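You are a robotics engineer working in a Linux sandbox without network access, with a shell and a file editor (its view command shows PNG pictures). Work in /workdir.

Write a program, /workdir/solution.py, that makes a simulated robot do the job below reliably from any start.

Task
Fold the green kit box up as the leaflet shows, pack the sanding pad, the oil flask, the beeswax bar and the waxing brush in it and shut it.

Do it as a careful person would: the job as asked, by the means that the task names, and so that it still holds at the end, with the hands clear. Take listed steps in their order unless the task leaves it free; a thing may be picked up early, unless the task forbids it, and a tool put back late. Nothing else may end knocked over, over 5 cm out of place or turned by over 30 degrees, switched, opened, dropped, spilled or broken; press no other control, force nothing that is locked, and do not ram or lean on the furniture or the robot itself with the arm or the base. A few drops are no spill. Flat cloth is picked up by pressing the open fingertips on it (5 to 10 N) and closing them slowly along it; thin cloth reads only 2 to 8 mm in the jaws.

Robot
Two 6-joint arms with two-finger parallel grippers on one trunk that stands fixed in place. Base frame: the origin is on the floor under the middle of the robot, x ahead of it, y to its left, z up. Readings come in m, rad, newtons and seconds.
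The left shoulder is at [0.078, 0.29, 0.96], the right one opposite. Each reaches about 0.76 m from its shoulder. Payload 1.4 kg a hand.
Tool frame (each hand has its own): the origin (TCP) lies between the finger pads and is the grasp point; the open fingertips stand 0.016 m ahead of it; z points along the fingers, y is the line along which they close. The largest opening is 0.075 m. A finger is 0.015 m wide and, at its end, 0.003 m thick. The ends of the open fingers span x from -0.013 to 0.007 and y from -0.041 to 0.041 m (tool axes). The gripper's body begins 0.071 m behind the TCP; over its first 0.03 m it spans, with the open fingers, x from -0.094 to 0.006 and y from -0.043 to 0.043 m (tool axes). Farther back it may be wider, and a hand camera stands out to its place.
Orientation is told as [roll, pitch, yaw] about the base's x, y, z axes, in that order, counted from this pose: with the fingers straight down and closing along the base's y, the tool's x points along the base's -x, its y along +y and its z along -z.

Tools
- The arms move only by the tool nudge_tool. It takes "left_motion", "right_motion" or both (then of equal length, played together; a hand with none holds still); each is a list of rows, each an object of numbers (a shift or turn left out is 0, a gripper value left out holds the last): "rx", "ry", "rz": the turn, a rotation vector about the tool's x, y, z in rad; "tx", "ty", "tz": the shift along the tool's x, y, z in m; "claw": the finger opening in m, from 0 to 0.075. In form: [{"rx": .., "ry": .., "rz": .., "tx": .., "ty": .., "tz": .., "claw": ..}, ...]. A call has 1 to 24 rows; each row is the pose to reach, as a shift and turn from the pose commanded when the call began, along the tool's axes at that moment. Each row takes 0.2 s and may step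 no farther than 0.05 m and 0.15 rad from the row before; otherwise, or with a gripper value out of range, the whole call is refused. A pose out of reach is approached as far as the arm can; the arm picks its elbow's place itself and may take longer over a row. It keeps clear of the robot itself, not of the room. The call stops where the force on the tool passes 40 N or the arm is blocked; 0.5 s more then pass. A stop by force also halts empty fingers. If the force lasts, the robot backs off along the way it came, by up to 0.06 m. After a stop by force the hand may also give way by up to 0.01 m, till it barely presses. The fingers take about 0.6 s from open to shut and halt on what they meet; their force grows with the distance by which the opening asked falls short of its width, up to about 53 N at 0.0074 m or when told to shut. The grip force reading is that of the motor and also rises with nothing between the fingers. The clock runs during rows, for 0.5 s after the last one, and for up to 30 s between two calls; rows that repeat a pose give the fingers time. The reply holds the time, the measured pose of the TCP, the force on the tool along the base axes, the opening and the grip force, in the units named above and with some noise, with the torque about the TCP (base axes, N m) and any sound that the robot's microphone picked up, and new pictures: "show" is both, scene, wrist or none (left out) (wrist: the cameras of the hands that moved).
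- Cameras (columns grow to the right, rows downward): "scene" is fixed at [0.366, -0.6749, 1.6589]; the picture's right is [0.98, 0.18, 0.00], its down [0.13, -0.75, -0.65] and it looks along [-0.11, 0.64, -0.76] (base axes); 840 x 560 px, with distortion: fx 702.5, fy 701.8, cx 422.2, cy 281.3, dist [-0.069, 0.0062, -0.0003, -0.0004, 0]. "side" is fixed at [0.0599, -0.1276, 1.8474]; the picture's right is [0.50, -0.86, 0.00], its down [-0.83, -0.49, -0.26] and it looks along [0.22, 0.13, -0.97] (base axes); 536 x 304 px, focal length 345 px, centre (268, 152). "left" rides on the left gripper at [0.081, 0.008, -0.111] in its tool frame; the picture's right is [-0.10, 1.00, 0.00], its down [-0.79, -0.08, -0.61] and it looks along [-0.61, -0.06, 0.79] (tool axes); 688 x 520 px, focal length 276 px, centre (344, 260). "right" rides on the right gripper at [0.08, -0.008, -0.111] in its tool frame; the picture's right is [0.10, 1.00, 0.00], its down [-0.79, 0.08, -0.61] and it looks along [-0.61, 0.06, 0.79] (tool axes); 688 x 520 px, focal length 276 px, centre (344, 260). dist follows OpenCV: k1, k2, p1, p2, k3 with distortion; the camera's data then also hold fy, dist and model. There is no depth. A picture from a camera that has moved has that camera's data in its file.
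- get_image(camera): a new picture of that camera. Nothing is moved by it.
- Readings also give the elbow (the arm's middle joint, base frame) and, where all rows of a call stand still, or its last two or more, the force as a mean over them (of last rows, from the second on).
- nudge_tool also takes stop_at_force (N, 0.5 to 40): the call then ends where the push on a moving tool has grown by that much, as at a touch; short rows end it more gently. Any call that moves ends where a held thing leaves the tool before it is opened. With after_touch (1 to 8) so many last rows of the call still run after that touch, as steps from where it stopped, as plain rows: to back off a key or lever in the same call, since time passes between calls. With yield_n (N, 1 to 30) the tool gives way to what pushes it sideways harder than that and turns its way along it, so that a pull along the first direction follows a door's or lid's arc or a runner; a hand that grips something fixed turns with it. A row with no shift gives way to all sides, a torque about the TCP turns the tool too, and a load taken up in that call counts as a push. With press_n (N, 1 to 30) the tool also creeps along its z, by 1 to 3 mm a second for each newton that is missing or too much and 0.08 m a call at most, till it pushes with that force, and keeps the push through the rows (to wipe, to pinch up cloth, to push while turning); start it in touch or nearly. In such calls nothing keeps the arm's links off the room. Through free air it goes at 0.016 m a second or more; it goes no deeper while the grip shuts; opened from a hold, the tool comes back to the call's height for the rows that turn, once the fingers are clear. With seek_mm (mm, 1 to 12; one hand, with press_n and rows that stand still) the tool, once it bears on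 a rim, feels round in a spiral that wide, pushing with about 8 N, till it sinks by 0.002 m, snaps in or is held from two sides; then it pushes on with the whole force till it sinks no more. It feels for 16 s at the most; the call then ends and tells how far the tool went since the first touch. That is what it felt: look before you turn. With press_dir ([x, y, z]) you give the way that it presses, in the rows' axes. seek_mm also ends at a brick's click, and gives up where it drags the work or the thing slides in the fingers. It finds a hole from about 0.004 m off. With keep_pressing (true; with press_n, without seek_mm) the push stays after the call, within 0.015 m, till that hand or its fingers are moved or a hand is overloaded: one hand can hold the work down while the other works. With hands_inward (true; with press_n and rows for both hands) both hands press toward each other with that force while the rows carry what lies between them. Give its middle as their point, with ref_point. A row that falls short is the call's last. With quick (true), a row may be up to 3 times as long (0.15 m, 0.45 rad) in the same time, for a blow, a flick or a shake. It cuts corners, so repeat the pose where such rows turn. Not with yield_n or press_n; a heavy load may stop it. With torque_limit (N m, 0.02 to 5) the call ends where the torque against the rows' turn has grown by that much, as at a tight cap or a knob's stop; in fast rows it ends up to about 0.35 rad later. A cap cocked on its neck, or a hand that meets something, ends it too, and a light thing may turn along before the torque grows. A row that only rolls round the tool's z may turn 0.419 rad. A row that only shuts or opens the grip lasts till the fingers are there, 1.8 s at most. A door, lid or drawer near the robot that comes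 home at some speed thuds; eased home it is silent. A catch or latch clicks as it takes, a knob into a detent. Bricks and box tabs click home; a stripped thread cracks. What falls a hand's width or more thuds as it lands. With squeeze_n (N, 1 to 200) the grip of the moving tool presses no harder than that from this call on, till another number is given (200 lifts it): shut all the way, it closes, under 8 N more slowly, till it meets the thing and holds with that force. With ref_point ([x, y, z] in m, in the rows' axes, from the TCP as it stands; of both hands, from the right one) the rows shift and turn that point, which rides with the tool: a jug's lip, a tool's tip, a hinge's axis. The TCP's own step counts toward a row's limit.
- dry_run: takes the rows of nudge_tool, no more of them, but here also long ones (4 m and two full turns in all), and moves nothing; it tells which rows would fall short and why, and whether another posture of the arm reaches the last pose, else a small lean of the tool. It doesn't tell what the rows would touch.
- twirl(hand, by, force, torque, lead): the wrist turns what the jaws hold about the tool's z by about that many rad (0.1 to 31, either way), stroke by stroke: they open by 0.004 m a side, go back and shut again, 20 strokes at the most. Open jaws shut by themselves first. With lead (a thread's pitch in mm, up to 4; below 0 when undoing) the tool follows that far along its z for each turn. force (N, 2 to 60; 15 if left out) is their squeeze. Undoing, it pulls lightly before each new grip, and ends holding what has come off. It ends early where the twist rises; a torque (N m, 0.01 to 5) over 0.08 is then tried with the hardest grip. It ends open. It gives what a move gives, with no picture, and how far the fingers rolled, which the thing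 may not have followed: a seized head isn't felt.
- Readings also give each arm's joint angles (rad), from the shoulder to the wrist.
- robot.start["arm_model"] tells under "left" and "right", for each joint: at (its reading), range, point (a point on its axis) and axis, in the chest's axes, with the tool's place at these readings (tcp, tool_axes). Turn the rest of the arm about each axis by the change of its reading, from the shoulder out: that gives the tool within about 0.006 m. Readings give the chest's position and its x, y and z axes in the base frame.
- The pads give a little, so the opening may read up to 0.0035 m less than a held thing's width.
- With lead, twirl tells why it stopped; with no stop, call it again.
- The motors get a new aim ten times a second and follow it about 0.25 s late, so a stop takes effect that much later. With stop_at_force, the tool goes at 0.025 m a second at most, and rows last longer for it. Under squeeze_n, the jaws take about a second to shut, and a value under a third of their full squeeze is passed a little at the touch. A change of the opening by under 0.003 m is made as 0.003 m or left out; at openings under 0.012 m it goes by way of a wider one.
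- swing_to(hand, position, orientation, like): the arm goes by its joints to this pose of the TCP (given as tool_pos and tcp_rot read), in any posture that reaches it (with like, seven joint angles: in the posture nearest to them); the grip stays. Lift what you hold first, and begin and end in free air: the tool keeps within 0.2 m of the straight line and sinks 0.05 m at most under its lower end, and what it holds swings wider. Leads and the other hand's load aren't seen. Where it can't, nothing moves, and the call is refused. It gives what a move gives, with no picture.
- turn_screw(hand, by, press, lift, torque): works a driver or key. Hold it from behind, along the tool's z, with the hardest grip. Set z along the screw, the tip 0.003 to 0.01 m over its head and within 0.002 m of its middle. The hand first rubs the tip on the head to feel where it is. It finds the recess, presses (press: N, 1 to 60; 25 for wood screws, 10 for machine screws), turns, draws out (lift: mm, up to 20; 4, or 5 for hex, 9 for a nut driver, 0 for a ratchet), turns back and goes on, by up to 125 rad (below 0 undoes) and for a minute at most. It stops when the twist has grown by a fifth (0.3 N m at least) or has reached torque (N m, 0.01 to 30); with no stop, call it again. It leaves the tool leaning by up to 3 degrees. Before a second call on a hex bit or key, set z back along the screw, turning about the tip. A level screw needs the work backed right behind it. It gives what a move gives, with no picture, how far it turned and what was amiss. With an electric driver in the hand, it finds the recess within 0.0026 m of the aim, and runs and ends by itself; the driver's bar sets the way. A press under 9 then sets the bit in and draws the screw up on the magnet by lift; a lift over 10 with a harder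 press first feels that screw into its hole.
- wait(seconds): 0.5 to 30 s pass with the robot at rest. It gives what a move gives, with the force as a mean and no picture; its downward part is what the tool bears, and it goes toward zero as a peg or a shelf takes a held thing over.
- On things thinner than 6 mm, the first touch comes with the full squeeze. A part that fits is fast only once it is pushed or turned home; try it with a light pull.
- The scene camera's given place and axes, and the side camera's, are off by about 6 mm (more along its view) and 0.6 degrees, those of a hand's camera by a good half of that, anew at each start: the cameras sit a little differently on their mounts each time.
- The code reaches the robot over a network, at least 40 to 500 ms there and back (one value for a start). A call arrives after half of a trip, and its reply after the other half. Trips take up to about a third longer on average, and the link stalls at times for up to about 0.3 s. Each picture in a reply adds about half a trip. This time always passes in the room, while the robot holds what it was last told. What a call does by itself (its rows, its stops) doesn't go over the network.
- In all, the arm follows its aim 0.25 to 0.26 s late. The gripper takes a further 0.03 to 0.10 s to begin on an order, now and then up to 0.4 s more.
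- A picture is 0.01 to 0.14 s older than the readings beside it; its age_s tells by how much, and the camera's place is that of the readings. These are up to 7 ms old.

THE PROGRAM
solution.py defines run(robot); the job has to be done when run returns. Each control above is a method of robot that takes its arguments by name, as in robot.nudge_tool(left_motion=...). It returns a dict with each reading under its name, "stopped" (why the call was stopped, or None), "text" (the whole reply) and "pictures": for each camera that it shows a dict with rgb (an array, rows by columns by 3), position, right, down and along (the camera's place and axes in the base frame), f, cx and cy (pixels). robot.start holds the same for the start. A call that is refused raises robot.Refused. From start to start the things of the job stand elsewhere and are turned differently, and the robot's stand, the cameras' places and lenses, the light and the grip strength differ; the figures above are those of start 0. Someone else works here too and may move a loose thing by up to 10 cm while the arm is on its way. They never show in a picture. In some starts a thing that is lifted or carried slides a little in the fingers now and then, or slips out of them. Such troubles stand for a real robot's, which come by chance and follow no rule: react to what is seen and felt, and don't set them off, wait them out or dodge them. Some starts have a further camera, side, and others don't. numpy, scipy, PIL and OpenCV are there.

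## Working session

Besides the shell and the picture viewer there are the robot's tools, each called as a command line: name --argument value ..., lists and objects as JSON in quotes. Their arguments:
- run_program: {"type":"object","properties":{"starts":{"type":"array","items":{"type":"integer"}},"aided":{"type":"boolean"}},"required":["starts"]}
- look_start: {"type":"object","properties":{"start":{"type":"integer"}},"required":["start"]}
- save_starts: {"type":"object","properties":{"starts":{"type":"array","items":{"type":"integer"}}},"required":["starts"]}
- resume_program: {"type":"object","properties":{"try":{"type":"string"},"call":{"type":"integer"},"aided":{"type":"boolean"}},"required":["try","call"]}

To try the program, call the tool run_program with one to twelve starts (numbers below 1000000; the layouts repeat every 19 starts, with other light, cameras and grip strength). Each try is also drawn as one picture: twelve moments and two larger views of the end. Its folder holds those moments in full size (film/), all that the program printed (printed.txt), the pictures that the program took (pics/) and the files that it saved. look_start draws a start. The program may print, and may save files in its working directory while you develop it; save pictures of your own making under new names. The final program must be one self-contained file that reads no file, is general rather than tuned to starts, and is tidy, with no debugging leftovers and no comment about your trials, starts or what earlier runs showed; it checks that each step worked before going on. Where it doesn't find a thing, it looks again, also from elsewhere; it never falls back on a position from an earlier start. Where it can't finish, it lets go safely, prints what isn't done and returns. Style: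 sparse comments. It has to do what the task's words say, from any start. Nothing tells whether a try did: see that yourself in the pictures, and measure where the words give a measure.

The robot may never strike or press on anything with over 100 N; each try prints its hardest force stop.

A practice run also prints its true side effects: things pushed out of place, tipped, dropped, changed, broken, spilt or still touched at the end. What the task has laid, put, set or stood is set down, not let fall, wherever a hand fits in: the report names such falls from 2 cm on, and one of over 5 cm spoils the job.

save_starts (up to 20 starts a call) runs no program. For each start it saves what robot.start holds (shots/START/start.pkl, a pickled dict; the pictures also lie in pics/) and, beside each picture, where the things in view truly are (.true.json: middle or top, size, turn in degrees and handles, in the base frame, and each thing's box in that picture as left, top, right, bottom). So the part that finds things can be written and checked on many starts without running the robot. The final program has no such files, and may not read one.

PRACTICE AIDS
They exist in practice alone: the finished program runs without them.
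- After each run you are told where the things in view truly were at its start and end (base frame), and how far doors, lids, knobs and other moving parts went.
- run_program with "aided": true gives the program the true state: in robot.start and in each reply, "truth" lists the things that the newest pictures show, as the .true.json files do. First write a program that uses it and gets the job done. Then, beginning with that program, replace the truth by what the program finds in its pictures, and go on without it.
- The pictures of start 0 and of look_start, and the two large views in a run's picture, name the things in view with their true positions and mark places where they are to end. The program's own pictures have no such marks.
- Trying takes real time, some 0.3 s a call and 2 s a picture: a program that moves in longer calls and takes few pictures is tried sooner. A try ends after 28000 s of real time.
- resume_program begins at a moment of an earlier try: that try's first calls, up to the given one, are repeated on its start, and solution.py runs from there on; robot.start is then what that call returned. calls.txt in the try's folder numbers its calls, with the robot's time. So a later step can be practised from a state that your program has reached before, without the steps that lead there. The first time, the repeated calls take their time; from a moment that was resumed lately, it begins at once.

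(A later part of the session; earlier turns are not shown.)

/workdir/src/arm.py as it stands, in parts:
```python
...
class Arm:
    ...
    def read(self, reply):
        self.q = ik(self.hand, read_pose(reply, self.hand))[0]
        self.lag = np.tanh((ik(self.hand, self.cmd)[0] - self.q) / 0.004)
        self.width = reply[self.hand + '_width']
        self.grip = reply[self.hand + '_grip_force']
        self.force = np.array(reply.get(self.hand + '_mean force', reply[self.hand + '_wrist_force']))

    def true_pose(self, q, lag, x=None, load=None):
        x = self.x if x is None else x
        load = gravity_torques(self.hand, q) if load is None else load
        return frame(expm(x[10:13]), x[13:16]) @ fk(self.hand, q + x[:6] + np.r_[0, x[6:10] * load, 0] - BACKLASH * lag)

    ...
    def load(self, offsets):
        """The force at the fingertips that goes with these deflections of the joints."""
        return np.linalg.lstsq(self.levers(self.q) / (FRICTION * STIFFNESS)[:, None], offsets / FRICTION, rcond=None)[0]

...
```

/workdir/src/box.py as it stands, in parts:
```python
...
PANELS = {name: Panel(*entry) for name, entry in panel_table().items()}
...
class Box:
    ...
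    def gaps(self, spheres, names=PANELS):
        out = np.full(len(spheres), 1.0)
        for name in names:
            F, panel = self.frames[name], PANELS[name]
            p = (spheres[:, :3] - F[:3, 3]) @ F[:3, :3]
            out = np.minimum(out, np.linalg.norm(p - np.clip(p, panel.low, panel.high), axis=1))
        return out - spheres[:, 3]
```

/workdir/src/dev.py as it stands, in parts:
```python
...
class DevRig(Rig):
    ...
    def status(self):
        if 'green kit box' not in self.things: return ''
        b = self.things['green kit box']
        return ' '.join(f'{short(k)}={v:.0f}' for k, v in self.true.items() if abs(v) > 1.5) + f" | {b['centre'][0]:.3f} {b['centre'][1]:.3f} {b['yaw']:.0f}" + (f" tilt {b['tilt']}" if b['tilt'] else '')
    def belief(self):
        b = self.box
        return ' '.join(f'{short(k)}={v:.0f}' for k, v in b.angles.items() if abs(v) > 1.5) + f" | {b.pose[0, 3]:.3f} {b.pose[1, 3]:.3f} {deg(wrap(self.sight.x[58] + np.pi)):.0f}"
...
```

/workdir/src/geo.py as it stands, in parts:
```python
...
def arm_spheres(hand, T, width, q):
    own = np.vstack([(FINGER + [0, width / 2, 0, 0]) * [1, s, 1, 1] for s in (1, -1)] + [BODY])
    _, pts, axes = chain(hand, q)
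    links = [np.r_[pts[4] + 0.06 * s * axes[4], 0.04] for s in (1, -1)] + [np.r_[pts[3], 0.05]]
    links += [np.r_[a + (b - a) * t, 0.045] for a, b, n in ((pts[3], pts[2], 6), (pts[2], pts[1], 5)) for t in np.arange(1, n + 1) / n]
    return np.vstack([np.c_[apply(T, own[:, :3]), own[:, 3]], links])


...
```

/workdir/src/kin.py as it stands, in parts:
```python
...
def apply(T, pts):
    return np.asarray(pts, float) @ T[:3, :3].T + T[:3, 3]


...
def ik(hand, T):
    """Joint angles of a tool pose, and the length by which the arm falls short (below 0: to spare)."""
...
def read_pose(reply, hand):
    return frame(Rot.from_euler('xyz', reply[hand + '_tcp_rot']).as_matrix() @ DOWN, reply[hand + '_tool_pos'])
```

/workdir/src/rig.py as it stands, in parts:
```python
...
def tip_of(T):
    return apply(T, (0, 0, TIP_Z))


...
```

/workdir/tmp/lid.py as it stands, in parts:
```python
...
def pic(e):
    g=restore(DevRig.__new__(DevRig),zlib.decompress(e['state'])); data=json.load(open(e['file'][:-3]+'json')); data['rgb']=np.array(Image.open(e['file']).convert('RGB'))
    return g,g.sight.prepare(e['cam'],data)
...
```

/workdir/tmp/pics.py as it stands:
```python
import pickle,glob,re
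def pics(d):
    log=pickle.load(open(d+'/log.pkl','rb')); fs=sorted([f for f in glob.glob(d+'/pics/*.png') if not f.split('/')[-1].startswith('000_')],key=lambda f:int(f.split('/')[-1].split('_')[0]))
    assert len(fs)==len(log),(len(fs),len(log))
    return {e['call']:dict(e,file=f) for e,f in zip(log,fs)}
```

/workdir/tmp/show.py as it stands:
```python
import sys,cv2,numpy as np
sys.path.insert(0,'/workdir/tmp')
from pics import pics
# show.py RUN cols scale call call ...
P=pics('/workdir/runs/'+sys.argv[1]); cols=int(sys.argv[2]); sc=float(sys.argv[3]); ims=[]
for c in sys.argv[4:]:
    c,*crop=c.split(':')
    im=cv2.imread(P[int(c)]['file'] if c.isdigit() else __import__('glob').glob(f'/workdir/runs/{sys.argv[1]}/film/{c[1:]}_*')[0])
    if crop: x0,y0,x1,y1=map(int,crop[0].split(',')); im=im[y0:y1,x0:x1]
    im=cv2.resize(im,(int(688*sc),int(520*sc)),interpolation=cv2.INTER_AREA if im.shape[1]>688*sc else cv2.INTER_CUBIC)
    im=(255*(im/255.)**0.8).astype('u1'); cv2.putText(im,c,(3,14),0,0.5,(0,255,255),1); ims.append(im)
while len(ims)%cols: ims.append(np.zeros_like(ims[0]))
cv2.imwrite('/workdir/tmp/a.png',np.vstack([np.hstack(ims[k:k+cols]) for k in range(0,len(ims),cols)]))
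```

```bash
cd /workdir; for s in 113 105 112; do echo "=== $s"; awk '/MARK folded/{f=1} f' runs/054_start$s/log.txt | grep -E "MARK|carry|draw|SETBACK|STOPPED|GOAL|SOUND|TRAVEL|shift|slip" | cut -c1-150 | head -38; done
```

```text
=== 113
MARK folded 614 t 948.8 fw=90 wt=87 iw=92 bw=14 fl=52 ls=89 lw=90 lfe=90 lbe=82 rs=89 rw=94 rfe=90 rbe=83 | 0.377 0.150 -179
r carry beeswax bar (0, -12, 0) [-40. -31.] (0, 0) cost 0.9
  slip -16 fit 0.54 [ 122.4 -245.6  -14.8]
SETBACK a pose is out of reach
  slip -16 fit 0.54 [ -23.8 -201.4   -7. ]
SETBACK the box is not where it was
  slip -16 fit 0.54 [-780.3  595.1   24.9]
SETBACK the box is not where it was
  slip -16 fit 0.53 [-657.8 1216.    14.4]
SETBACK the box is not where it was
SETBACK could not set the beeswax bar down
r draw beeswax bar (-40, 0, 20, 180, 0.011) cost 4.2
r draw sanding pad (20, 0, 20, 180, 0.011) cost 1.3
SETBACK no way to get at the waxing brush
r draw oil flask (0, 15, 20, 270, 0.011) cost 0.8
r draw beeswax bar (0, 0, 20, 225, 0.011) cost 0.3
SETBACK no way to get at the waxing brush
SETBACK no way to get at the sanding pad
r draw oil flask (0, 0, 20, 90, 0.011) cost 0.4
r draw beeswax bar (-40, -15, 20, 135, 0.011) cost 4.7
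SETBACK no way to get at the waxing brush
r draw oil flask (-20, 0, 20, 270, 0.011) cost 1.6
SETBACK no way to get at the sanding pad
l carry beeswax bar (180, 12, -10) [-40.  22.] (0, 0) cost 31.3
  slip -2 fit 0.60 [136.2 -23.3   7.9]
SETBACK the box is not where it was
  slip -2 fit 0.60 [145.7 -20.2   8. ]
SETBACK the box is not where it was
  slip -2 fit 0.68 [-474.1 1054.1  -10.5]
SETBACK the box is not where it was
  slip -2 fit 0.68 [-342.  1154.1  -11. ]
SETBACK the box is not where it was
SETBACK could not set the beeswax bar down
SETBACK no way to get at the waxing brush
SETBACK no way to get at the oil flask
SETBACK no way to get at the sanding pad
SETBACK no way to get at the beeswax bar
SETBACK no way to get at the waxing brush
=== 105
MARK folded 654 t 1163.8 fw=90 wt=83 iw=96 bw=16 fl=57 ls=89 lw=94 lfe=90 lbe=81 rs=89 rw=92 rfe=90 rbe=86 | 0.406 0.127 -180
r carry oil flask (0, -12, 0) [-40. -31.] (0, 0) cost 1.0
  slip -2 fit 0.40 [0.5 1.7 7.2]
r carry beeswax bar (0, -12, 0) [-40.  22.] (0, 13) cost 1.2
  slip -2 fit 0.71 [-1.9  1.8  9.4]
r carry waxing brush (180, -22, -10) [ 40. -31.] (180, 0) cost 6.3
  slip -2 fit 0.58 [ 4.  -0.8 10.8]
r draw sanding pad (0, -15, 53, 90, 0) cost 5.6
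SETBACK the right hand did not go where it was told
r draw sanding pad (0, 15, 53, 270, 0) cost 12.7
r draw sanding pad (20, 0, 53, 90, 0.011) cost 2.8
r carry sanding pad (180, 30, 10) [ -72. -429.] (0, 0) cost 15.2
  slip -0 fit 0.70 [  11.5 -175.5   12.5]
SETBACK the box is not where it was
  slip -0 fit 0.69 [ 2.4 -3.2 11.7]
SETBACK the box is not where it was
  slip 2 fit 0.70 [ -2.2 -26.7   8.7]
SETBACK the box is not where it was
  slip 2 fit 0.70 [-5.2  8.7  8.5]
SETBACK the box is not where it was
SETBACK could not set the sanding pad down
l carry waxing brush (180, 0, 0) [-40. -13.] (0, 0) cost 2.9
SETBACK the waxing brush has moved
l carry beeswax bar (0, -12, 0) [-40.  22.] (0, 0) cost 1.9
SETBACK the beeswax bar has moved
r carry sanding pad (0, -30, -10) [-60. -29.] (0, 0) cost 11.3
  slip -6 fit 0.69 [-23.  -24.3  11.7]
SETBACK the box is not where it was
  slip -6 fit 0.69 [-116.1    8.7   11.1]
SETBACK the box is not where it was
  slip -4 fit 0.77 [-235.2 -761.1    6.6]
SETBACK the box is not where it was
  slip -4 fit 0.77 [-1238.6  -606.5    10.8]
SETBACK the box is not where it was
SETBACK could not set the sanding pad down
l carry oil flask (0, -12, 0) [190. 623.] (180, 0) cost 7.6
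SETBACK the oil flask has moved
l carry beeswax bar (0, 0, 0) [-40.  22.] (180, 0) cost 8.3
=== 112
MARK folded 662 t 1081.4 fw=90 wt=88 iw=92 bw=13 li=4 fl=44 ls=89 lw=90 lfe=90 lbe=84 rs=89 rw=90 rfe=90 rbe=81 | 0.439 -0.037 4
r carry waxing brush (180, -22, 0) [40. 22.] (0, 0) cost 0.3
SETBACK the waxing brush is not where it was
r carry sanding pad (0, 0, 0) [40. 22.] (180, 0) cost -0.4
  slip 2 fit 0.75 [-0.8 -0.7 12.4]
r carry beeswax bar (0, -12, 0) [-40.  22.] (180, 0) cost -0.2
  slip -0 fit 0.70 [0.4 1.  9. ]
r carry oil flask (180, -22, 0) [-40. -31.] (0, 0) cost 1.7
  slip 0 fit -0.22 [-3.   0.5 12. ]
r carry waxing brush (0, -22, 0) [ 40. -31.] (180, 0) cost 2.3
SETBACK the waxing brush is not where it was
r carry waxing brush (0, -22, 0) [ 40. -31.] (180, 0) cost 2.6
SETBACK the waxing brush is not where it was
```

```bash
cd /workdir && awk '/MARK folded/{f=1} f' runs/054_start113/log.txt | head -28 | cut -c1-200 | sed 's/fw=90 wt=87 iw=92//; s/lfe=90//; s/rfe=90//'; python3 - <<'E'
import sys
sys.path.insert(0,'tmp')
from pics import pics
for r,a,b in (('054_start113',610,665),('054_start112',662,700),('054_start105',740,830)):
    P=pics('/workdir/runs/'+r); print(r,' '.join(f"{c}{P[c]['cam'][:2]}" for c in sorted(P) if a<=c<=b))
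E
grep -n -B1 -A9 "r carry waxing brush" runs/054_start112/log.txt | cut -c1-120 | grep -E "see|SETB|carry"
```

```text
MARK folded 614 t 948.8  bw=14 fl=52 ls=89 lw=90  lbe=82 rs=89 rw=94  rbe=83 | 0.377 0.150 -179
  615 see r
  617 see r pad [-1. -0.] -1 bar [-2.  1.] 0
  619 see r flask [-3. -1.] -2
  621 see r brush [ 1. -1.] 0
r carry beeswax bar (0, -12, 0) [-40. -31.] (0, 0) cost 0.9
  626 see r bar [-0.  1.] -1
   627 r  err [13.7  7.2 -7.9] load [-4.6 -2.   6.3] w 56/56 g 0  bw=14 fl=52 ls=89 lw=90  lbe=82 rs=89 rw=94  rbe=83 | 0.377 0.150 -179
   628 r  err [ 7.2  1.8 -8.7] load [-4.8 -1.8  7.6] w 56/56 g 0  bw=14 fl=52 ls=89 lw=90  lbe=82 rs=89 rw=94  rbe=83 | 0.377 0.150 -179
  629 see r bar [-0.  0.] -1
   630 r  err [ 9.2  3.3 -4.7] load [-4.8 -1.7  6.7] w 56/56 g 0  bw=14 fl=52 ls=89 lw=90  lbe=82 rs=89 rw=94  rbe=83 | 0.377 0.150 -179
   631 r  err [ 9.   4.3 -8.2] load [-4.4 -1.7  7. ] w 56/56 g 0  bw=14 fl=52 ls=89 lw=90  lbe=82 rs=89 rw=94  rbe=83 | 0.377 0.150 -179
   632 r  err [10.1  4.  -5. ] load [-3.9 -1.5  5.6] w 56/56 g 0  bw=14 fl=52 ls=89 lw=90  lbe=82 rs=89 rw=94  rbe=83 | 0.377 0.150 -179
   632 r  err [10.1  4.  -5. ] load [-3.9 -1.5  5.6] w 56/56 g 0  bw=14 fl=52 ls=89 lw=90  lbe=82 rs=89 rw=94  rbe=83 | 0.377 0.150 -179
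  grip 34 26.7
  slip -16 fit 0.54 [ 122.4 -245.6  -14.8]
  639 look scene side 0.00 pose [  71.2 -253.7] 13.6 bw:13/20
SETBACK a pose is out of reach
  slip -16 fit 0.54 [ -23.8 -201.4   -7. ]
  648 look scene side 0.07 pose [ 163.8 -149. ] -25.6 lbe:82/77
SETBACK the box is not where it was
  slip -16 fit 0.54 [-780.3  595.1   24.9]
  656 look scene side 0.00 pose [26. 67.] -79.6 lbe:82/77
SETBACK the box is not where it was
  slip -16 fit 0.53 [-657.8 1216.    14.4]
  664 look scene side 0.00 pose [51. -3.] -133.6 lbe:82/77
SETBACK the box is not where it was
SETBACK could not set the beeswax bar down
054_start113 610ri 611sc 613ri 614sc 615ri 617ri 619ri 621ri 623ri 624sc 625si 626ri 629ri 637ri 638sc 639si 640sc 641si 646ri 647sc 648si 649sc 650si 654ri 655sc 656si 657sc 658si 662ri 663sc 664si 665sc
054_start112 662sc 663le 666ri 668ri 670ri 673sc 674si 676ri 678ri 680ri 682ri 684ri 686ri 688ri 689sc 690si 691ri 695ri 697ri 699ri
054_start105 740ri 742ri 748ri 751ri 757ri 760ri 761sc 762si 763ri 766ri 775ri 776sc 777si 778sc 779si 783ri 784sc 785si 786sc 787si 792ri 793sc 794si 795sc 796si 800ri 801sc 802si 803sc 804si 809ri 812le 813sc 814si 815le 819le 821le 822sc 823si 824le 828le
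525-  686 see r brush [-0. 10.] 1 tilt 73
526:r carry waxing brush (180, -22, 0) [40. 22.] (0, 0) cost 0.3
527-  691 see r
528-SETBACK the waxing brush is not where it was
530-  695 see r
531-  697 see r
532-  699 see r
533-  705 see r
534-  707 see r
535-  709 see r
592-  787 see r flask [0. 1.] -0
593:r carry waxing brush (0, -22, 0) [ 40. -31.] (180, 0) cost 2.3
594-  792 see r
595-SETBACK the waxing brush is not where it was
597-  796 see r
598-  798 see r
599-  800 see r
600-  806 see r
601-  808 see r
602-  810 see r
605-  816 see r brush [-1.  3.] -0 tilt 73
606:r carry waxing brush (0, -22, 0) [ 40. -31.] (180, 0) cost 2.6
607-  821 see r
608-SETBACK the waxing brush is not where it was
610-  825 see r
611-  827 see r
612-  829 see r
613-  835 see r
614-  837 see r
615-  839 see r
```

```bash
cd /workdir && python3 tmp/show.py 054_start113 3 0.66 624 626 629 637 638 639; cp tmp/a.png tmp/b.png; python3 tmp/show.py 054_start112 3 0.66 666 686 691; python3 -c "
import cv2,numpy as np
cv2.imwrite('tmp/a.png',np.vstack([cv2.imread('tmp/b.png'),cv2.imread('tmp/a.png')]))"; sed -n '/^62[0-9]\|^63[0-9]/p' runs/054_start113/calls.txt | cut -c1-150 | tail -14
```

```text
626 969.7 s get_image
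627 970.9 s nudge_tool
628 971.7 s nudge_tool
629 971.9 s get_image
630 973.2 s nudge_tool
631 974.0 s nudge_tool
632 974.8 s nudge_tool
633 976.5 s nudge_tool
634 977.5 s nudge_tool
635 978.8 s nudge_tool
636 983.0 s nudge_tool
637 983.1 s get_image
638 983.5 s get_image
639 983.8 s get_image
```

View /workdir/tmp/a.png

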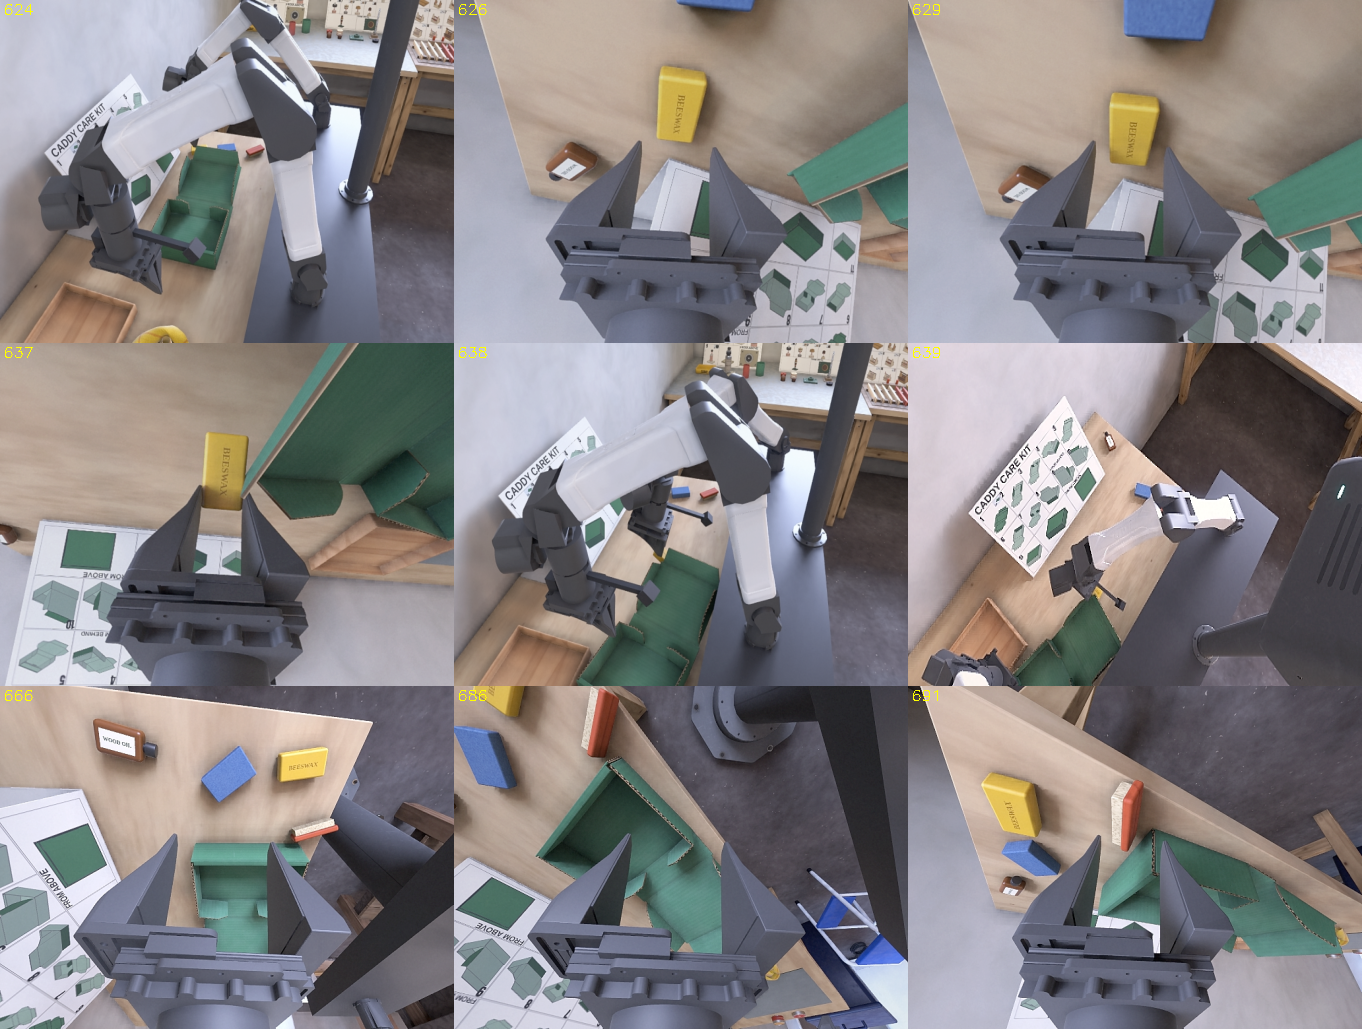

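```bash
cd /workdir && export OMP_NUM_THREADS=1 OPENBLAS_NUM_THREADS=1; cat src/arm.py | sed -n 1,135p; cat > tmp/t1.py <<'E'
exec(open('/workdir/tmp/lid.py').read().split('def test')[0])
run='054_start113'; P=pics('/workdir/runs/'+run); g,p=pic(P[629]); print(g.belief()); print(g.status())
rec,_=pickle.load(open(f'/workdir/runs/{run}/record.pkl','rb')); a=g.arms['right']; B=g.box
print('flap corners',apply(B.frames['flap'],PANELS['flap'].outline)[::max(1,len(PANELS['flap'].outline)//6)]*1000-[0,0,740])
for r in rec:
    if 634<=r['call']<=636:
        for T,c in r['rows']['right'][::1 if r['call']==636 else 9]:
            q=ik('right',T)[0]; W=a.true_pose(q,np.zeros(6)); S=arm_spheres('right',W,0.034,q)
            print(r['call'],(tip_of(W)*1000-[0,0,740]).round(),round(B.gaps(S).min()*1000))
        R=read_pose(r['reply'],'right'); print(' got',(tip_of(R)-tip_of(T))*1000, r['reply']['right_wrist_force'])
E
python3 tmp/t1.py
```

```text
# ---------------------------------------------------------------- true arm pose from the readings
FRICTION = np.array([4.5, 12.0, 10.0, 7.5, 7.5, 7.0]) / 1000
STIFFNESS = np.array([75.0, 75.0, 80.0, 14.0, 12.0, 10.0])
BACKLASH = np.array([3.4, 0.7, 0.3, 0.3, 0.8, 0.7]) / 1000
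# joint offsets, sag per N m, base turn and shift, camera turn and shift
PRIOR_MEAN = np.r_[np.zeros(6), 0.001, 0.001, 0.01, 0.01, np.zeros(12)]
PRIOR_SD = np.r_[[0.015] * 3, [0.045] * 3, 0.001, 0.0015, 0.005, 0.008, [0.006] * 3, [0.003] * 3, [0.005] * 3, [0.003] * 3]
TIP_Z = 0.016


def gravity_torques(hand, q):
    T, pts, axes = chain(hand, q)
    mass = np.array([1.47, 0.98, 0.47, 0.4, 0.9])
    at = np.array([(pts[1] + pts[2]) / 2, (pts[2] + pts[3]) / 2, pts[3], pts[4], apply(T, [-0.044, 0, -0.11])])
    out = []
    for j in range(1, 5):
        lever = mass[j - 1:] @ (at[j - 1:] - pts[j])
        out.append(9.81 * (lever[0] * axes[j][1] - lever[1] * axes[j][0]))
    return np.array(out)


class Arm:
    def __init__(self, hand, start):
        self.hand = hand
        self.x = PRIOR_MEAN.copy()
        self.mount = inv(read_pose(start, hand)) @ cam_pose(start['pictures'][hand])
        self.resync(start)
        self.read(start)

    def resync(self, reply):
        self.cmd = read_pose(reply, self.hand)
        self.aim = self.spring = ik(self.hand, self.cmd)[0]
        self.way, self.bias, self.fade, self.strain = np.zeros((4, 6))

    def read(self, reply):
        self.q = ik(self.hand, read_pose(reply, self.hand))[0]
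        self.lag = np.tanh((ik(self.hand, self.cmd)[0] - self.q) / 0.004)
        self.width = reply[self.hand + '_width']
        self.grip = reply[self.hand + '_grip_force']
        self.force = np.array(reply.get(self.hand + '_mean force', reply[self.hand + '_wrist_force']))

    def true_pose(self, q, lag, x=None, load=None):
        x = self.x if x is None else x
        load = gravity_torques(self.hand, q) if load is None else load
        return frame(expm(x[10:13]), x[13:16]) @ fk(self.hand, q + x[:6] + np.r_[0, x[6:10] * load, 0] - BACKLASH * lag)

    def camera_mount(self, x=None):
        x = self.x if x is None else x
        return self.mount @ frame(expm(x[16:19]), x[19:22])

    @property
    def pose(self):
        return self.true_pose(self.q, self.lag)

    @property
    def goal(self):
        return self.true_pose(self.aim, np.zeros(6))

    def joints_for(self, T):
        x = self.x
        q, short = ik(self.hand, inv(frame(expm(x[10:13]), x[13:16])) @ T)
        return q - x[:6] - np.r_[0, x[6:10] * gravity_torques(self.hand, q), 0], short

    def reaches(self, T):
        q, short = self.joints_for(T)
        return short < 0.02 and (q > Q_LOW - 0.15).all() and (q < Q_HIGH + 0.15).all()

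    def command(self, step):
        """The pose to command so that the soft joints come to the step's pose, or push from there with its force."""
        q = self.joints_for(step.T)[0]
        self.bias = np.where(np.abs(self.bias) > np.abs(self.fade), self.bias - self.fade, 0)
        offsets = self.bias + self.yielding(q, step.push, step.point)
        offsets = offsets / max(1.0, self.overload(q, offsets))
        spring, self.strain = q + offsets, offsets * STIFFNESS
        self.way = np.clip(self.way + (spring - self.spring) / 0.004, -1, 1)
        self.aim, self.spring = q, spring
        return fk(self.hand, np.clip(spring + (FRICTION + BACKLASH) * self.way, Q_LOW, Q_HIGH))

    def overload(self, q, offsets):
        """Above 1, the arm would lag its aim so far that it counts as blocked."""
        lag = jacobian(self.hand, q) @ offsets
        return max(np.abs(offsets).max() / 0.166, np.linalg.norm(lag[:3]) / 0.112, np.linalg.norm(lag[3:]) / 0.31)

    def yielding(self, q, force, point):
        return self.levers(q, point) @ force / STIFFNESS

    def levers(self, q, point=(0, 0, TIP_Z)):
        T, pts, axes = chain(self.hand, q)
        return np.cross(axes, apply(T, point) - pts)

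    def load(self, offsets):
        """The force at the fingertips that goes with these deflections of the joints."""
        return np.linalg.lstsq(self.levers(self.q) / (FRICTION * STIFFNESS)[:, None], offsets / FRICTION, rcond=None)[0]

    def make_up(self, gain, limit):
        """Aims farther by what the joints fall short; False once that takes the limit's force."""
        self.bias = self.bias + gain * (self.aim - self.q + BACKLASH * self.lag)
        share = np.linalg.norm(self.load(self.bias)) / limit
        self.bias /= max(1.0, share)
        return share < 1

    def rows(self, targets):
        out = []
        for T, claw in targets:
            D = inv(self.cmd) @ T
            out.append(dict(zip(('tx', 'ty', 'tz', 'rx', 'ry', 'rz'), map(float, np.r_[D[:3, 3], logm(D[:3, :3])]))))
            if claw is not None:
                out[-1]['claw'] = float(np.clip(claw, 0, OPEN))
        self.cmd = targets[-1][0]
        return out


def between(A, B, t):
    return frame(A[:3, :3] @ expm(logm(A[:3, :3].T @ B[:3, :3]) * t), A[:3, 3] + (B[:3, 3] - A[:3, 3]) * t)


def line(A, B, step=0.03, turn=0.12):
    n = int(max(np.linalg.norm(B[:3, 3] - A[:3, 3]) / step, np.linalg.norm(logm(A[:3, :3].T @ B[:3, :3])) / turn)) + 1
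    return [between(A, B, (i + 1) / n) for i in range(n)]


def tool(z, x=None, y=None):
    """Tool axes with z along z and with x or y as near as can be to the given way."""
    z = unit(z)
    x = np.cross(y, z) if x is None else np.asarray(x, float)
    x = unit(x - z * (x @ z))
    return np.c_[x, np.cross(z, x), z]


def at_point(R, point, own=(0, 0, TIP_Z)):
    """The tool pose with axes R that puts the hand's own point at the given point."""
    return frame(R, np.asarray(point, float) - R @ np.asarray(own, float))
fw=90 wt=85 iw=95 bw=13 fl=50 ls=89 lw=90 lfe=90 lbe=82 rs=90 rw=94 rfe=90 rbe=83 | 0.374 0.147 -179
fw=90 wt=87 iw=92 bw=14 fl=52 ls=89 lw=90 lfe=90 lbe=82 rs=89 rw=94 rfe=90 rbe=83 | 0.377 0.150 -179
flap corners [[ 294.8 -112.9   46.7]
 [ 458.7 -111.3   46.7]
 [ 448.4 -130.6   86.8]
 [ 305.4 -132.    86.8]]
634 [ 470. -221.   -2.] 43
 got [18.1  6.7  1.2] [-5.7, -0.9, 3.9]
635 [ 480. -218.   22.] 53
 got [ 8.   4.8 20.9] [-0.1, 0.9, -2.7]
636 [ 478. -219.   81.] 69
636 [ 478. -219.  106.] 73
636 [ 478. -219.  118.] 78
636 [ 473. -180.  108.] 39
636 [ 469. -144.  109.] 21
636 [ 462. -109.  110.] 22
636 [452. -73. 110.] 23
636 [439. -39. 110.] 35
636 [424.  -5. 110.] 51
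636 [405.  28. 109.] 60
636 [383.  59. 109.] 60
636 [360.  89. 108.] 55
636 [333. 116. 106.] 59
636 [333. 116. 106.] 59
636 [332. 115.  81.] 37
636 [332. 115.  81.] 37
636 [332. 115.  81.] 37
 got [ 0.1 -2.   0.6] [-1.4, -3.2, 0.9]
```

```bash
cd /workdir && cat > tmp/it.py <<'E'
import pickle,numpy as np,sys
np.set_printoptions(precision=3,suppress=True,linewidth=170)
d=sys.argv[1]; rec,_=pickle.load(open('/workdir/runs/'+d+'/record.pkl','rb')); last={}
for r in rec:
    for x in r['reply'].get('truth') or []:
        if x['name'] in sys.argv[2:]:
            c=np.r_[x['centre'][:2],x['yaw'],x.get('tilt') or 0]; k=x['name']
            if k not in last or np.abs((c-last[k][1])*[1,1,.002,.001]).max()>0.008: print(k,last.get(k,(0,))[0],'->',r['call'],c); last[k]=[r['call'],c]
            last[k][0]=r['call']
E
python3 tmp/it.py 054_start112 'waxing brush' 'green kit box'; grep -E "MARK|GOAL|SETBACK|aside" runs/054_start112/log.txt | head -16 | cut -c1-150; python3 tmp/it.py 054_start105 leaflet 'green kit box' 'sanding pad' | tail -22 | head -16
```

```text
green kit box 0 -> 1 [ 0.462  0.049 -7.     0.   ]
waxing brush 0 -> 1 [ 0.358 -0.162 48.     0.   ]
green kit box 120 -> 121 [ 0.42   0.061 -1.     1.   ]
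waxing brush 277 -> 278 [ 0.357 -0.163 46.     9.   ]
waxing brush 279 -> 280 [ 0.346 -0.157 25.    60.   ]
waxing brush 280 -> 281 [ 0.345 -0.154 24.    73.   ]
green kit box 315 -> 316 [ 0.417  0.069 -1.     1.   ]
green kit box 346 -> 347 [ 0.436 -0.04   0.     0.   ]
green kit box 487 -> 488 [ 0.437 -0.038  1.    14.   ]
green kit box 519 -> 520 [ 0.437 -0.04   2.     0.   ]
green kit box 524 -> 525 [ 0.439 -0.034  5.    13.   ]
green kit box 651 -> 652 [ 0.439 -0.037  4.     0.   ]
MARK cal 28 t 61.2  | 0.462 0.049 -7
MARK peeled 58 t 117.8 wt=6 iw=7 | 0.462 0.049 -7
GOAL [415.   62.2] 180.0 wt=6 iw=7 ls=83 lfe=-11 lbe=-11 | 0.468 0.049 -6
SETBACK stopped in row 3 (left hand): the arm was blocked; the commanded pose is now the measured one
MARK sides 215 t 371.0 wt=6 iw=7 ls=82 lfe=-10 lbe=-10 rs=84 rfe=-8 rbe=-7 | 0.419 0.063 -1
MARK frontears 255 t 456.2 wt=6 iw=7 ls=82 lfe=84 lbe=-10 rs=85 rfe=84 rbe=-7 | 0.417 0.063 -1
MARK rolled 322 t 552.3 fw=91 wt=57 iw=122 bw=2 ls=88 lfe=90 lbe=-10 rs=88 rfe=90 rbe=-7 | 0.418 0.066 -1 tilt 2
MARK tray 336 t 571.0 fw=90 wt=88 iw=91 ls=89 lfe=90 lbe=-10 rs=89 rfe=90 rbe=-7 | 0.418 0.067 -1
GOAL [427.5 -45.4] 180.0 fw=90 wt=88 iw=91 ls=89 lfe=90 lbe=-10 rs=89 rfe=90 rbe=-7 | 0.418 0.067 -1
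MARK square2 351 t 596.1 fw=90 wt=88 iw=91 ls=89 lfe=90 lbe=-10 rs=89 rfe=90 rbe=-7 | 0.436 -0.041 0
MARK backears 398 t 696.0 fw=90 wt=88 iw=91 ls=89 lfe=90 lbe=84 rs=90 rfe=90 rbe=82 | 0.437 -0.041 0
MARK back 481 t 849.8 fw=90 wt=88 iw=91 bw=18 li=4 fl=18 ls=89 lw=14 lfe=90 lbe=84 rs=89 rw=25 rfe=90 rbe=82 | 0.437 -0.040 2
MARK folded 662 t 1081.4 fw=90 wt=88 iw=92 bw=13 li=4 fl=44 ls=89 lw=90 lfe=90 lbe=84 rs=89 rw=90 rfe=90 rbe=81 | 0.439 -0.037 4
SETBACK the waxing brush is not where it was
SETBACK the waxing brush is not where it was
SETBACK the waxing brush is not where it was
green kit box 735 -> 738 [  0.352   0.131 163.      0.   ]
leaflet 735 -> 738 [  0.599  -0.084 -45.      0.   ]
sanding pad 745 -> 746 [  0.731  -0.362 105.    180.   ]
leaflet 745 -> 746 [  0.604  -0.076 -43.      0.   ]
sanding pad 754 -> 755 [  0.655  -0.383 111.    180.   ]
sanding pad 772 -> 773 [  0.368  -0.336 -47.    160.   ]
sanding pad 773 -> 774 [  0.334  -0.303 -88.    179.   ]
sanding pad 789 -> 790 [  0.569  -0.408  77.    160.   ]
sanding pad 790 -> 791 [  0.653  -0.383 115.    174.   ]
sanding pad 805 -> 806 [  0.631  -0.391 110.      0.   ]
green kit box 810 -> 811 [  0.358   0.11  157.      0.   ]
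leaflet 807 -> 830 [  0.602  -0.103 -39.      0.   ]
green kit box 843 -> 844 [  0.328   0.151 176.      0.   ]
sanding pad 843 -> 844 [   0.287    0.099 -114.       0.   ]
sanding pad 860 -> 861 [  0.627  -0.391 110.      1.   ]
green kit box 881 -> 882 [  0.34    0.127 164.      0.   ]
```

```bash
cd /workdir && awk '/MARK backears/{f=1} f' runs/054_start110/log.txt | grep -v -E "look|holder|STOP call|SWING" | sed 's/fw=90 wt=8. iw=9.//; s/ls=.*rbe=8.//; s/load \[[^]]*\]//' | cut -c1-140 | sed -n '8,44p'; echo; awk '/MARK backears/{f=1} f' runs/054_start95/log.txt | grep -E "MARK|=>|SETBACK|lift the|fold the|raise|STOPPED" | sed 's/fw=90 wt=.. iw=[0-9]*//; s/ls=.. //; s/lfe=.*rbe=..//' | cut -c1-150 | head -44; grep -h "leaflet has" runs/054*/log.txt | wc -l;  grep -l "leaflet has" runs/054*/log.txt
```

```text
   511 r  err [-2.5 -2.1 -2.8]  w 55/66 g 7   | 0.405 0.141 -180
   512 r lw:27 err [ 0.6 -0.5 -3.2]  w 51/56 g 6   | 0.405 0.141 -180
   513 r lw:50 err [-1.5 -2.7 -7. ]  w 34/53 g 0   | 0.406 0.141 179
=> 517   | 0.406 0.141 179 || m 22 v0 pose [-1.9 -2. ] 0.4  
r lift the right wing ((0, 8, 0, 50), None) cost -2.4 reach 0.0 {}
   520 r  err [-6.6 -3.1 -3.7]  w 66/-1 g 0   | 0.406 0.141 179
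   521 r  err [-2.3 -4.4 -2.6]  w 66/-1 g 0   | 0.406 0.141 179
   522 r  err [-1.9 -3.6 -0.8]  w 66/-1 g 0   | 0.406 0.141 179
   523 r  err [ 2.3 -1.7 -0.4]  w 66/66 g 1   | 0.406 0.141 179
   524 r  err [ 0.8 -1.6 -0.9]  w 63/66 g 5   | 0.406 0.140 179
   525 r rw:27 err [14.  -0.6 -4.7]  w 30/63 g 0   | 0.406 0.140 179
=> 529   | 0.406 0.140 179 || m 14 v0 pose [-1.8 -0.2] -0.1  
r lift the right wing ((0.015, 0, 0, 43), None) cost -2.2 reach 0.0 {}
   532 r  err [-7.5 -7.1 -1.7]  w 66/-1 g 0   | 0.406 0.140 179
   533 r  err [-1.8 -2.5  0.4]  w 66/-1 g 0   | 0.406 0.140 179
   534 r  err [-3.5 -3.6 -2. ]  w 66/-1 g 0   | 0.406 0.140 179
   535 r  err [-1.5 -3.1 -0.7]  w 66/66 g 0   | 0.407 0.140 179
   536 r  err [ 0.3 -3.3 -0.7]  w 61/66 g 12   | 0.407 0.140 179
   537 r rw:24 err [14.4  0.3 -4. ]  w 29/62 g 0   | 0.407 0.140 179
=> 541   | 0.407 0.140 179 || m 11 v0 pose [-1.6 -1.7] 0.0  
r lift the right wing ((0.015, 0, 0, 50), None) cost -2.0 reach 0.2 {}
   544 r  err [-7.  -6.6 -3.7]  w 66/-1 g 0   | 0.407 0.140 179
   545 r  err [ 0.  -1.9 -0.3]  w 66/-1 g 0   | 0.407 0.140 179
   546 r  err [-1.3 -2.4 -0.7]  w 66/-1 g 0   | 0.407 0.140 179
   547 r  err [ 0.  -0.9 -1. ]  w 66/66 g 0   | 0.407 0.140 179
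   548 r  err [ 0.7 -0.9 -0.9]  w 63/66 g 5   | 0.407 0.140 179
   549 r rw:29 err [13.1  0.  -4.4]  w 33/64 g 0   | 0.407 0.140 179
   550 r rw:52 err [ 20.1   0.1 -13.6]  w 0/60 g 27   | 0.407 0.140 179
=> 554   | 0.407 0.140 179 || m 14 v0 pose [-0.8 -2. ] -0.1  
r lift the right wing ((0.015, 8, 0, 43), None) cost -1.5 reach 0.0 {}
   557 r  err [-7.8 -6.6 -4.1]  w 66/-1 g 0   | 0.407 0.140 179
   558 r  err [-1.2 -2.9 -0.1]  w 66/-1 g 0   | 0.407 0.140 179
   559 r  err [-0.9 -2.1 -1.1]  w 66/-1 g 0   | 0.407 0.140 179
   560 r  err [ 0.2 -2.8 -1.3]  w 66/66 g 0   | 0.408 0.140 179
   561 r  err [-0.1 -2.5 -1.5]  w 62/66 g 12   | 0.408 0.139 179
   562 r rw:25 err [11.  -0.2 -3.8]  w 38/63 g 0   | 0.408 0.139 179
   563 r rw:45 err [ 22.6   0.1 -12.2]  w 0/61 g 43   | 0.408 0.139 179

MARK backears 443 t 778.2   | 0.384 0.191 177
r lift the left wing ((0, -8, 180, 50), ('base', (0, -0.03), 156, 28, 180)) cost 0.4 reach 0.1 {}
  STOPPED stopped in row 7 (left hand): the force on the tool passed its limit at 40 N (the readings are from after the stop); the commanded pose is n
=> 464  lw=15  | 0.384 0.191 175 || m 17 v0 pose [-9.9  1.2] 0.3  
r lift the right wing ((0, 0, 0, 50), None) cost -3.0 reach 0.0 {}
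=> 477  lw=15  | 0.385 0.191 176 || m 15 v0 pose [-10.    1.9] -0.4  
r lift the right wing ((0, 0, 0, 43), None) cost -2.2 reach 0.0 {'arm': 0}
=> 490  lw=15  | 0.386 0.192 177 || m 13 v0 pose [-10.2   1.1] -0.4  
r lift the flap ((0, -8, 180, 50), None) cost -2.7 reach 0.0 {}
=> 503  fl=16 lw=15  | 0.386 0.192 177 || m 20 v0 pose [-10.6   1.1] -0.2  
r raise the back wall ((0, 36, -15, -40, -15, 1), None) cost 0.3 reach 0.0 {'items': -2, 'arm': -7}
  STOPPED stopped in row 5 (right hand): the held thing left the tool; the commanded pose is now the measured one
=> 524  bw=10 li=22 fl=2 lw=15  | 0.387 0.192 176 || m 12 v0 pose [-10.5   1.1] 0.4 wt:85/80 iw:95/99 bw:21/10 li:1/22 fl:12/2 BADEST
MARK back 524 t 932.0  bw=10 li=22 fl=2 lw=15  | 0.387 0.192 176
r fold the left wing ((0, -5, -30, 180), ('lid', (0.02, 0), 140, 38, 225)) cost 1.8 reach 0.0 {}
=> 567  bw=9 li=6 fl=2 lw=94  | 0.387 0.188 176 tilt 15 || m 7 v0 wt:85/80 iw:95/99 bw:22/9 li:-0/6 fl:7/2 
r fold the right wing ((0.015, 5, 0, 0), ('lid', (0.02, 0.03), 63, 38, 225)) cost 3.6 reach 0.0 {}
=> 608  bw=8 li=6 fl=2 lw=94  | 0.387 0.187 177 tilt 14 || m 22 v0 wt:85/80 iw:95/100 bw:16/8 li:-1/6 
r lift the flap ((-0.048, -8, 180, 36), None) cost 0.4 reach 0.0 {'arm': -6}
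=> 621  bw=8 li=6 fl=8 lw=94  | 0.387 0.188 177 tilt 14 || m 27 v0 wt:85/80 iw:95/100 bw:16/8 li:-0/6 
r lift the flap ((0, -8, 180, 43), ('lid', (0, 0), 123, 28, 270)) cost 1.0 reach 0.0 {}
=> 648  bw=7 li=3 fl=8 lw=94  | 0.388 0.189 176 tilt 7 || m 21 v0 wt:85/80 iw:95/100 li:9/3 fl:-12/8 BADEST
r lift the flap ((0.025, -8, 180, 36), None) cost -0.7 reach 0.0 {}
=> 660  bw=7 li=4 fl=6 lw=94  | 0.388 0.189 176 tilt 7 || m 10 v0 wt:85/80 iw:95/100 li:7/4 fl:-6/6 BADEST
r lift the flap ((0.025, -15, 180, 36), None) cost -0.3 reach 0.0 {'arm': -1}
=> 672  bw=7 li=4 fl=5 lw=94  | 0.388 0.189 176 tilt 7 || m 14 v0 wt:85/80 iw:95/100 fl:-3/5 
r lift the flap ((0, 0, 180, 36), None) cost -1.5 reach 0.0 {}
=> 684  bw=7 li=4 fl=5 lw=94  | 0.388 0.189 176 tilt 7 || m 17 v0 wt:85/80 iw:95/100 fl:-2/5 
r lift the flap ((0.025, -8, 180, 43), None) cost -0.9 reach 0.0 {'arm': -2}
=> 696  bw=7 li=4 fl=5 lw=94  | 0.388 0.189 176 tilt 7 || m 10 v0 wt:85/80 iw:95/100 fl:-3/5 
r lift the flap ((0.025, -8, 180, 43), None) cost -1.0 reach 0.0 {'arm': -2}
  STOPPED stopped in row 6 (right hand): the force on the tool passed its limit at 41 N (the readings are from after the stop); the commanded pose is 
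  STOPPED stopped in row 2 (right hand): the force on the tool passed its limit at 47 N (the readings are from after the stop); the commanded pose is 
SETBACK stopped in row 2 (right hand): the force on the tool passed its limit at 47 N (the readings are from after the stop); the commanded pose is no
=> 717  bw=7 li=5 fl=7 lw=74  | 0.393 0.194 175 || m 22 v0 pose [-12.6  -0.5] -0.1 wt:85/79 iw:95/100 lw:95/74 
r lift the flap ((-0.048, 0, 180, 43), ('lid', (-0.015, 0), 125, 28, 270)) cost 3.9 reach 0.0 {'arm': 0}
=> 735  bw=6 li=3 fl=7 lw=74  | 0.393 0.193 175 tilt 6 || m 11 v0 wt:85/79 iw:95/100 li:7/3 fl:-8/7 lw:95/74 BADEST
TROUBLE could not lift the flap
2
runs/054_start105/log.txt
runs/054_start97/log.txt
```

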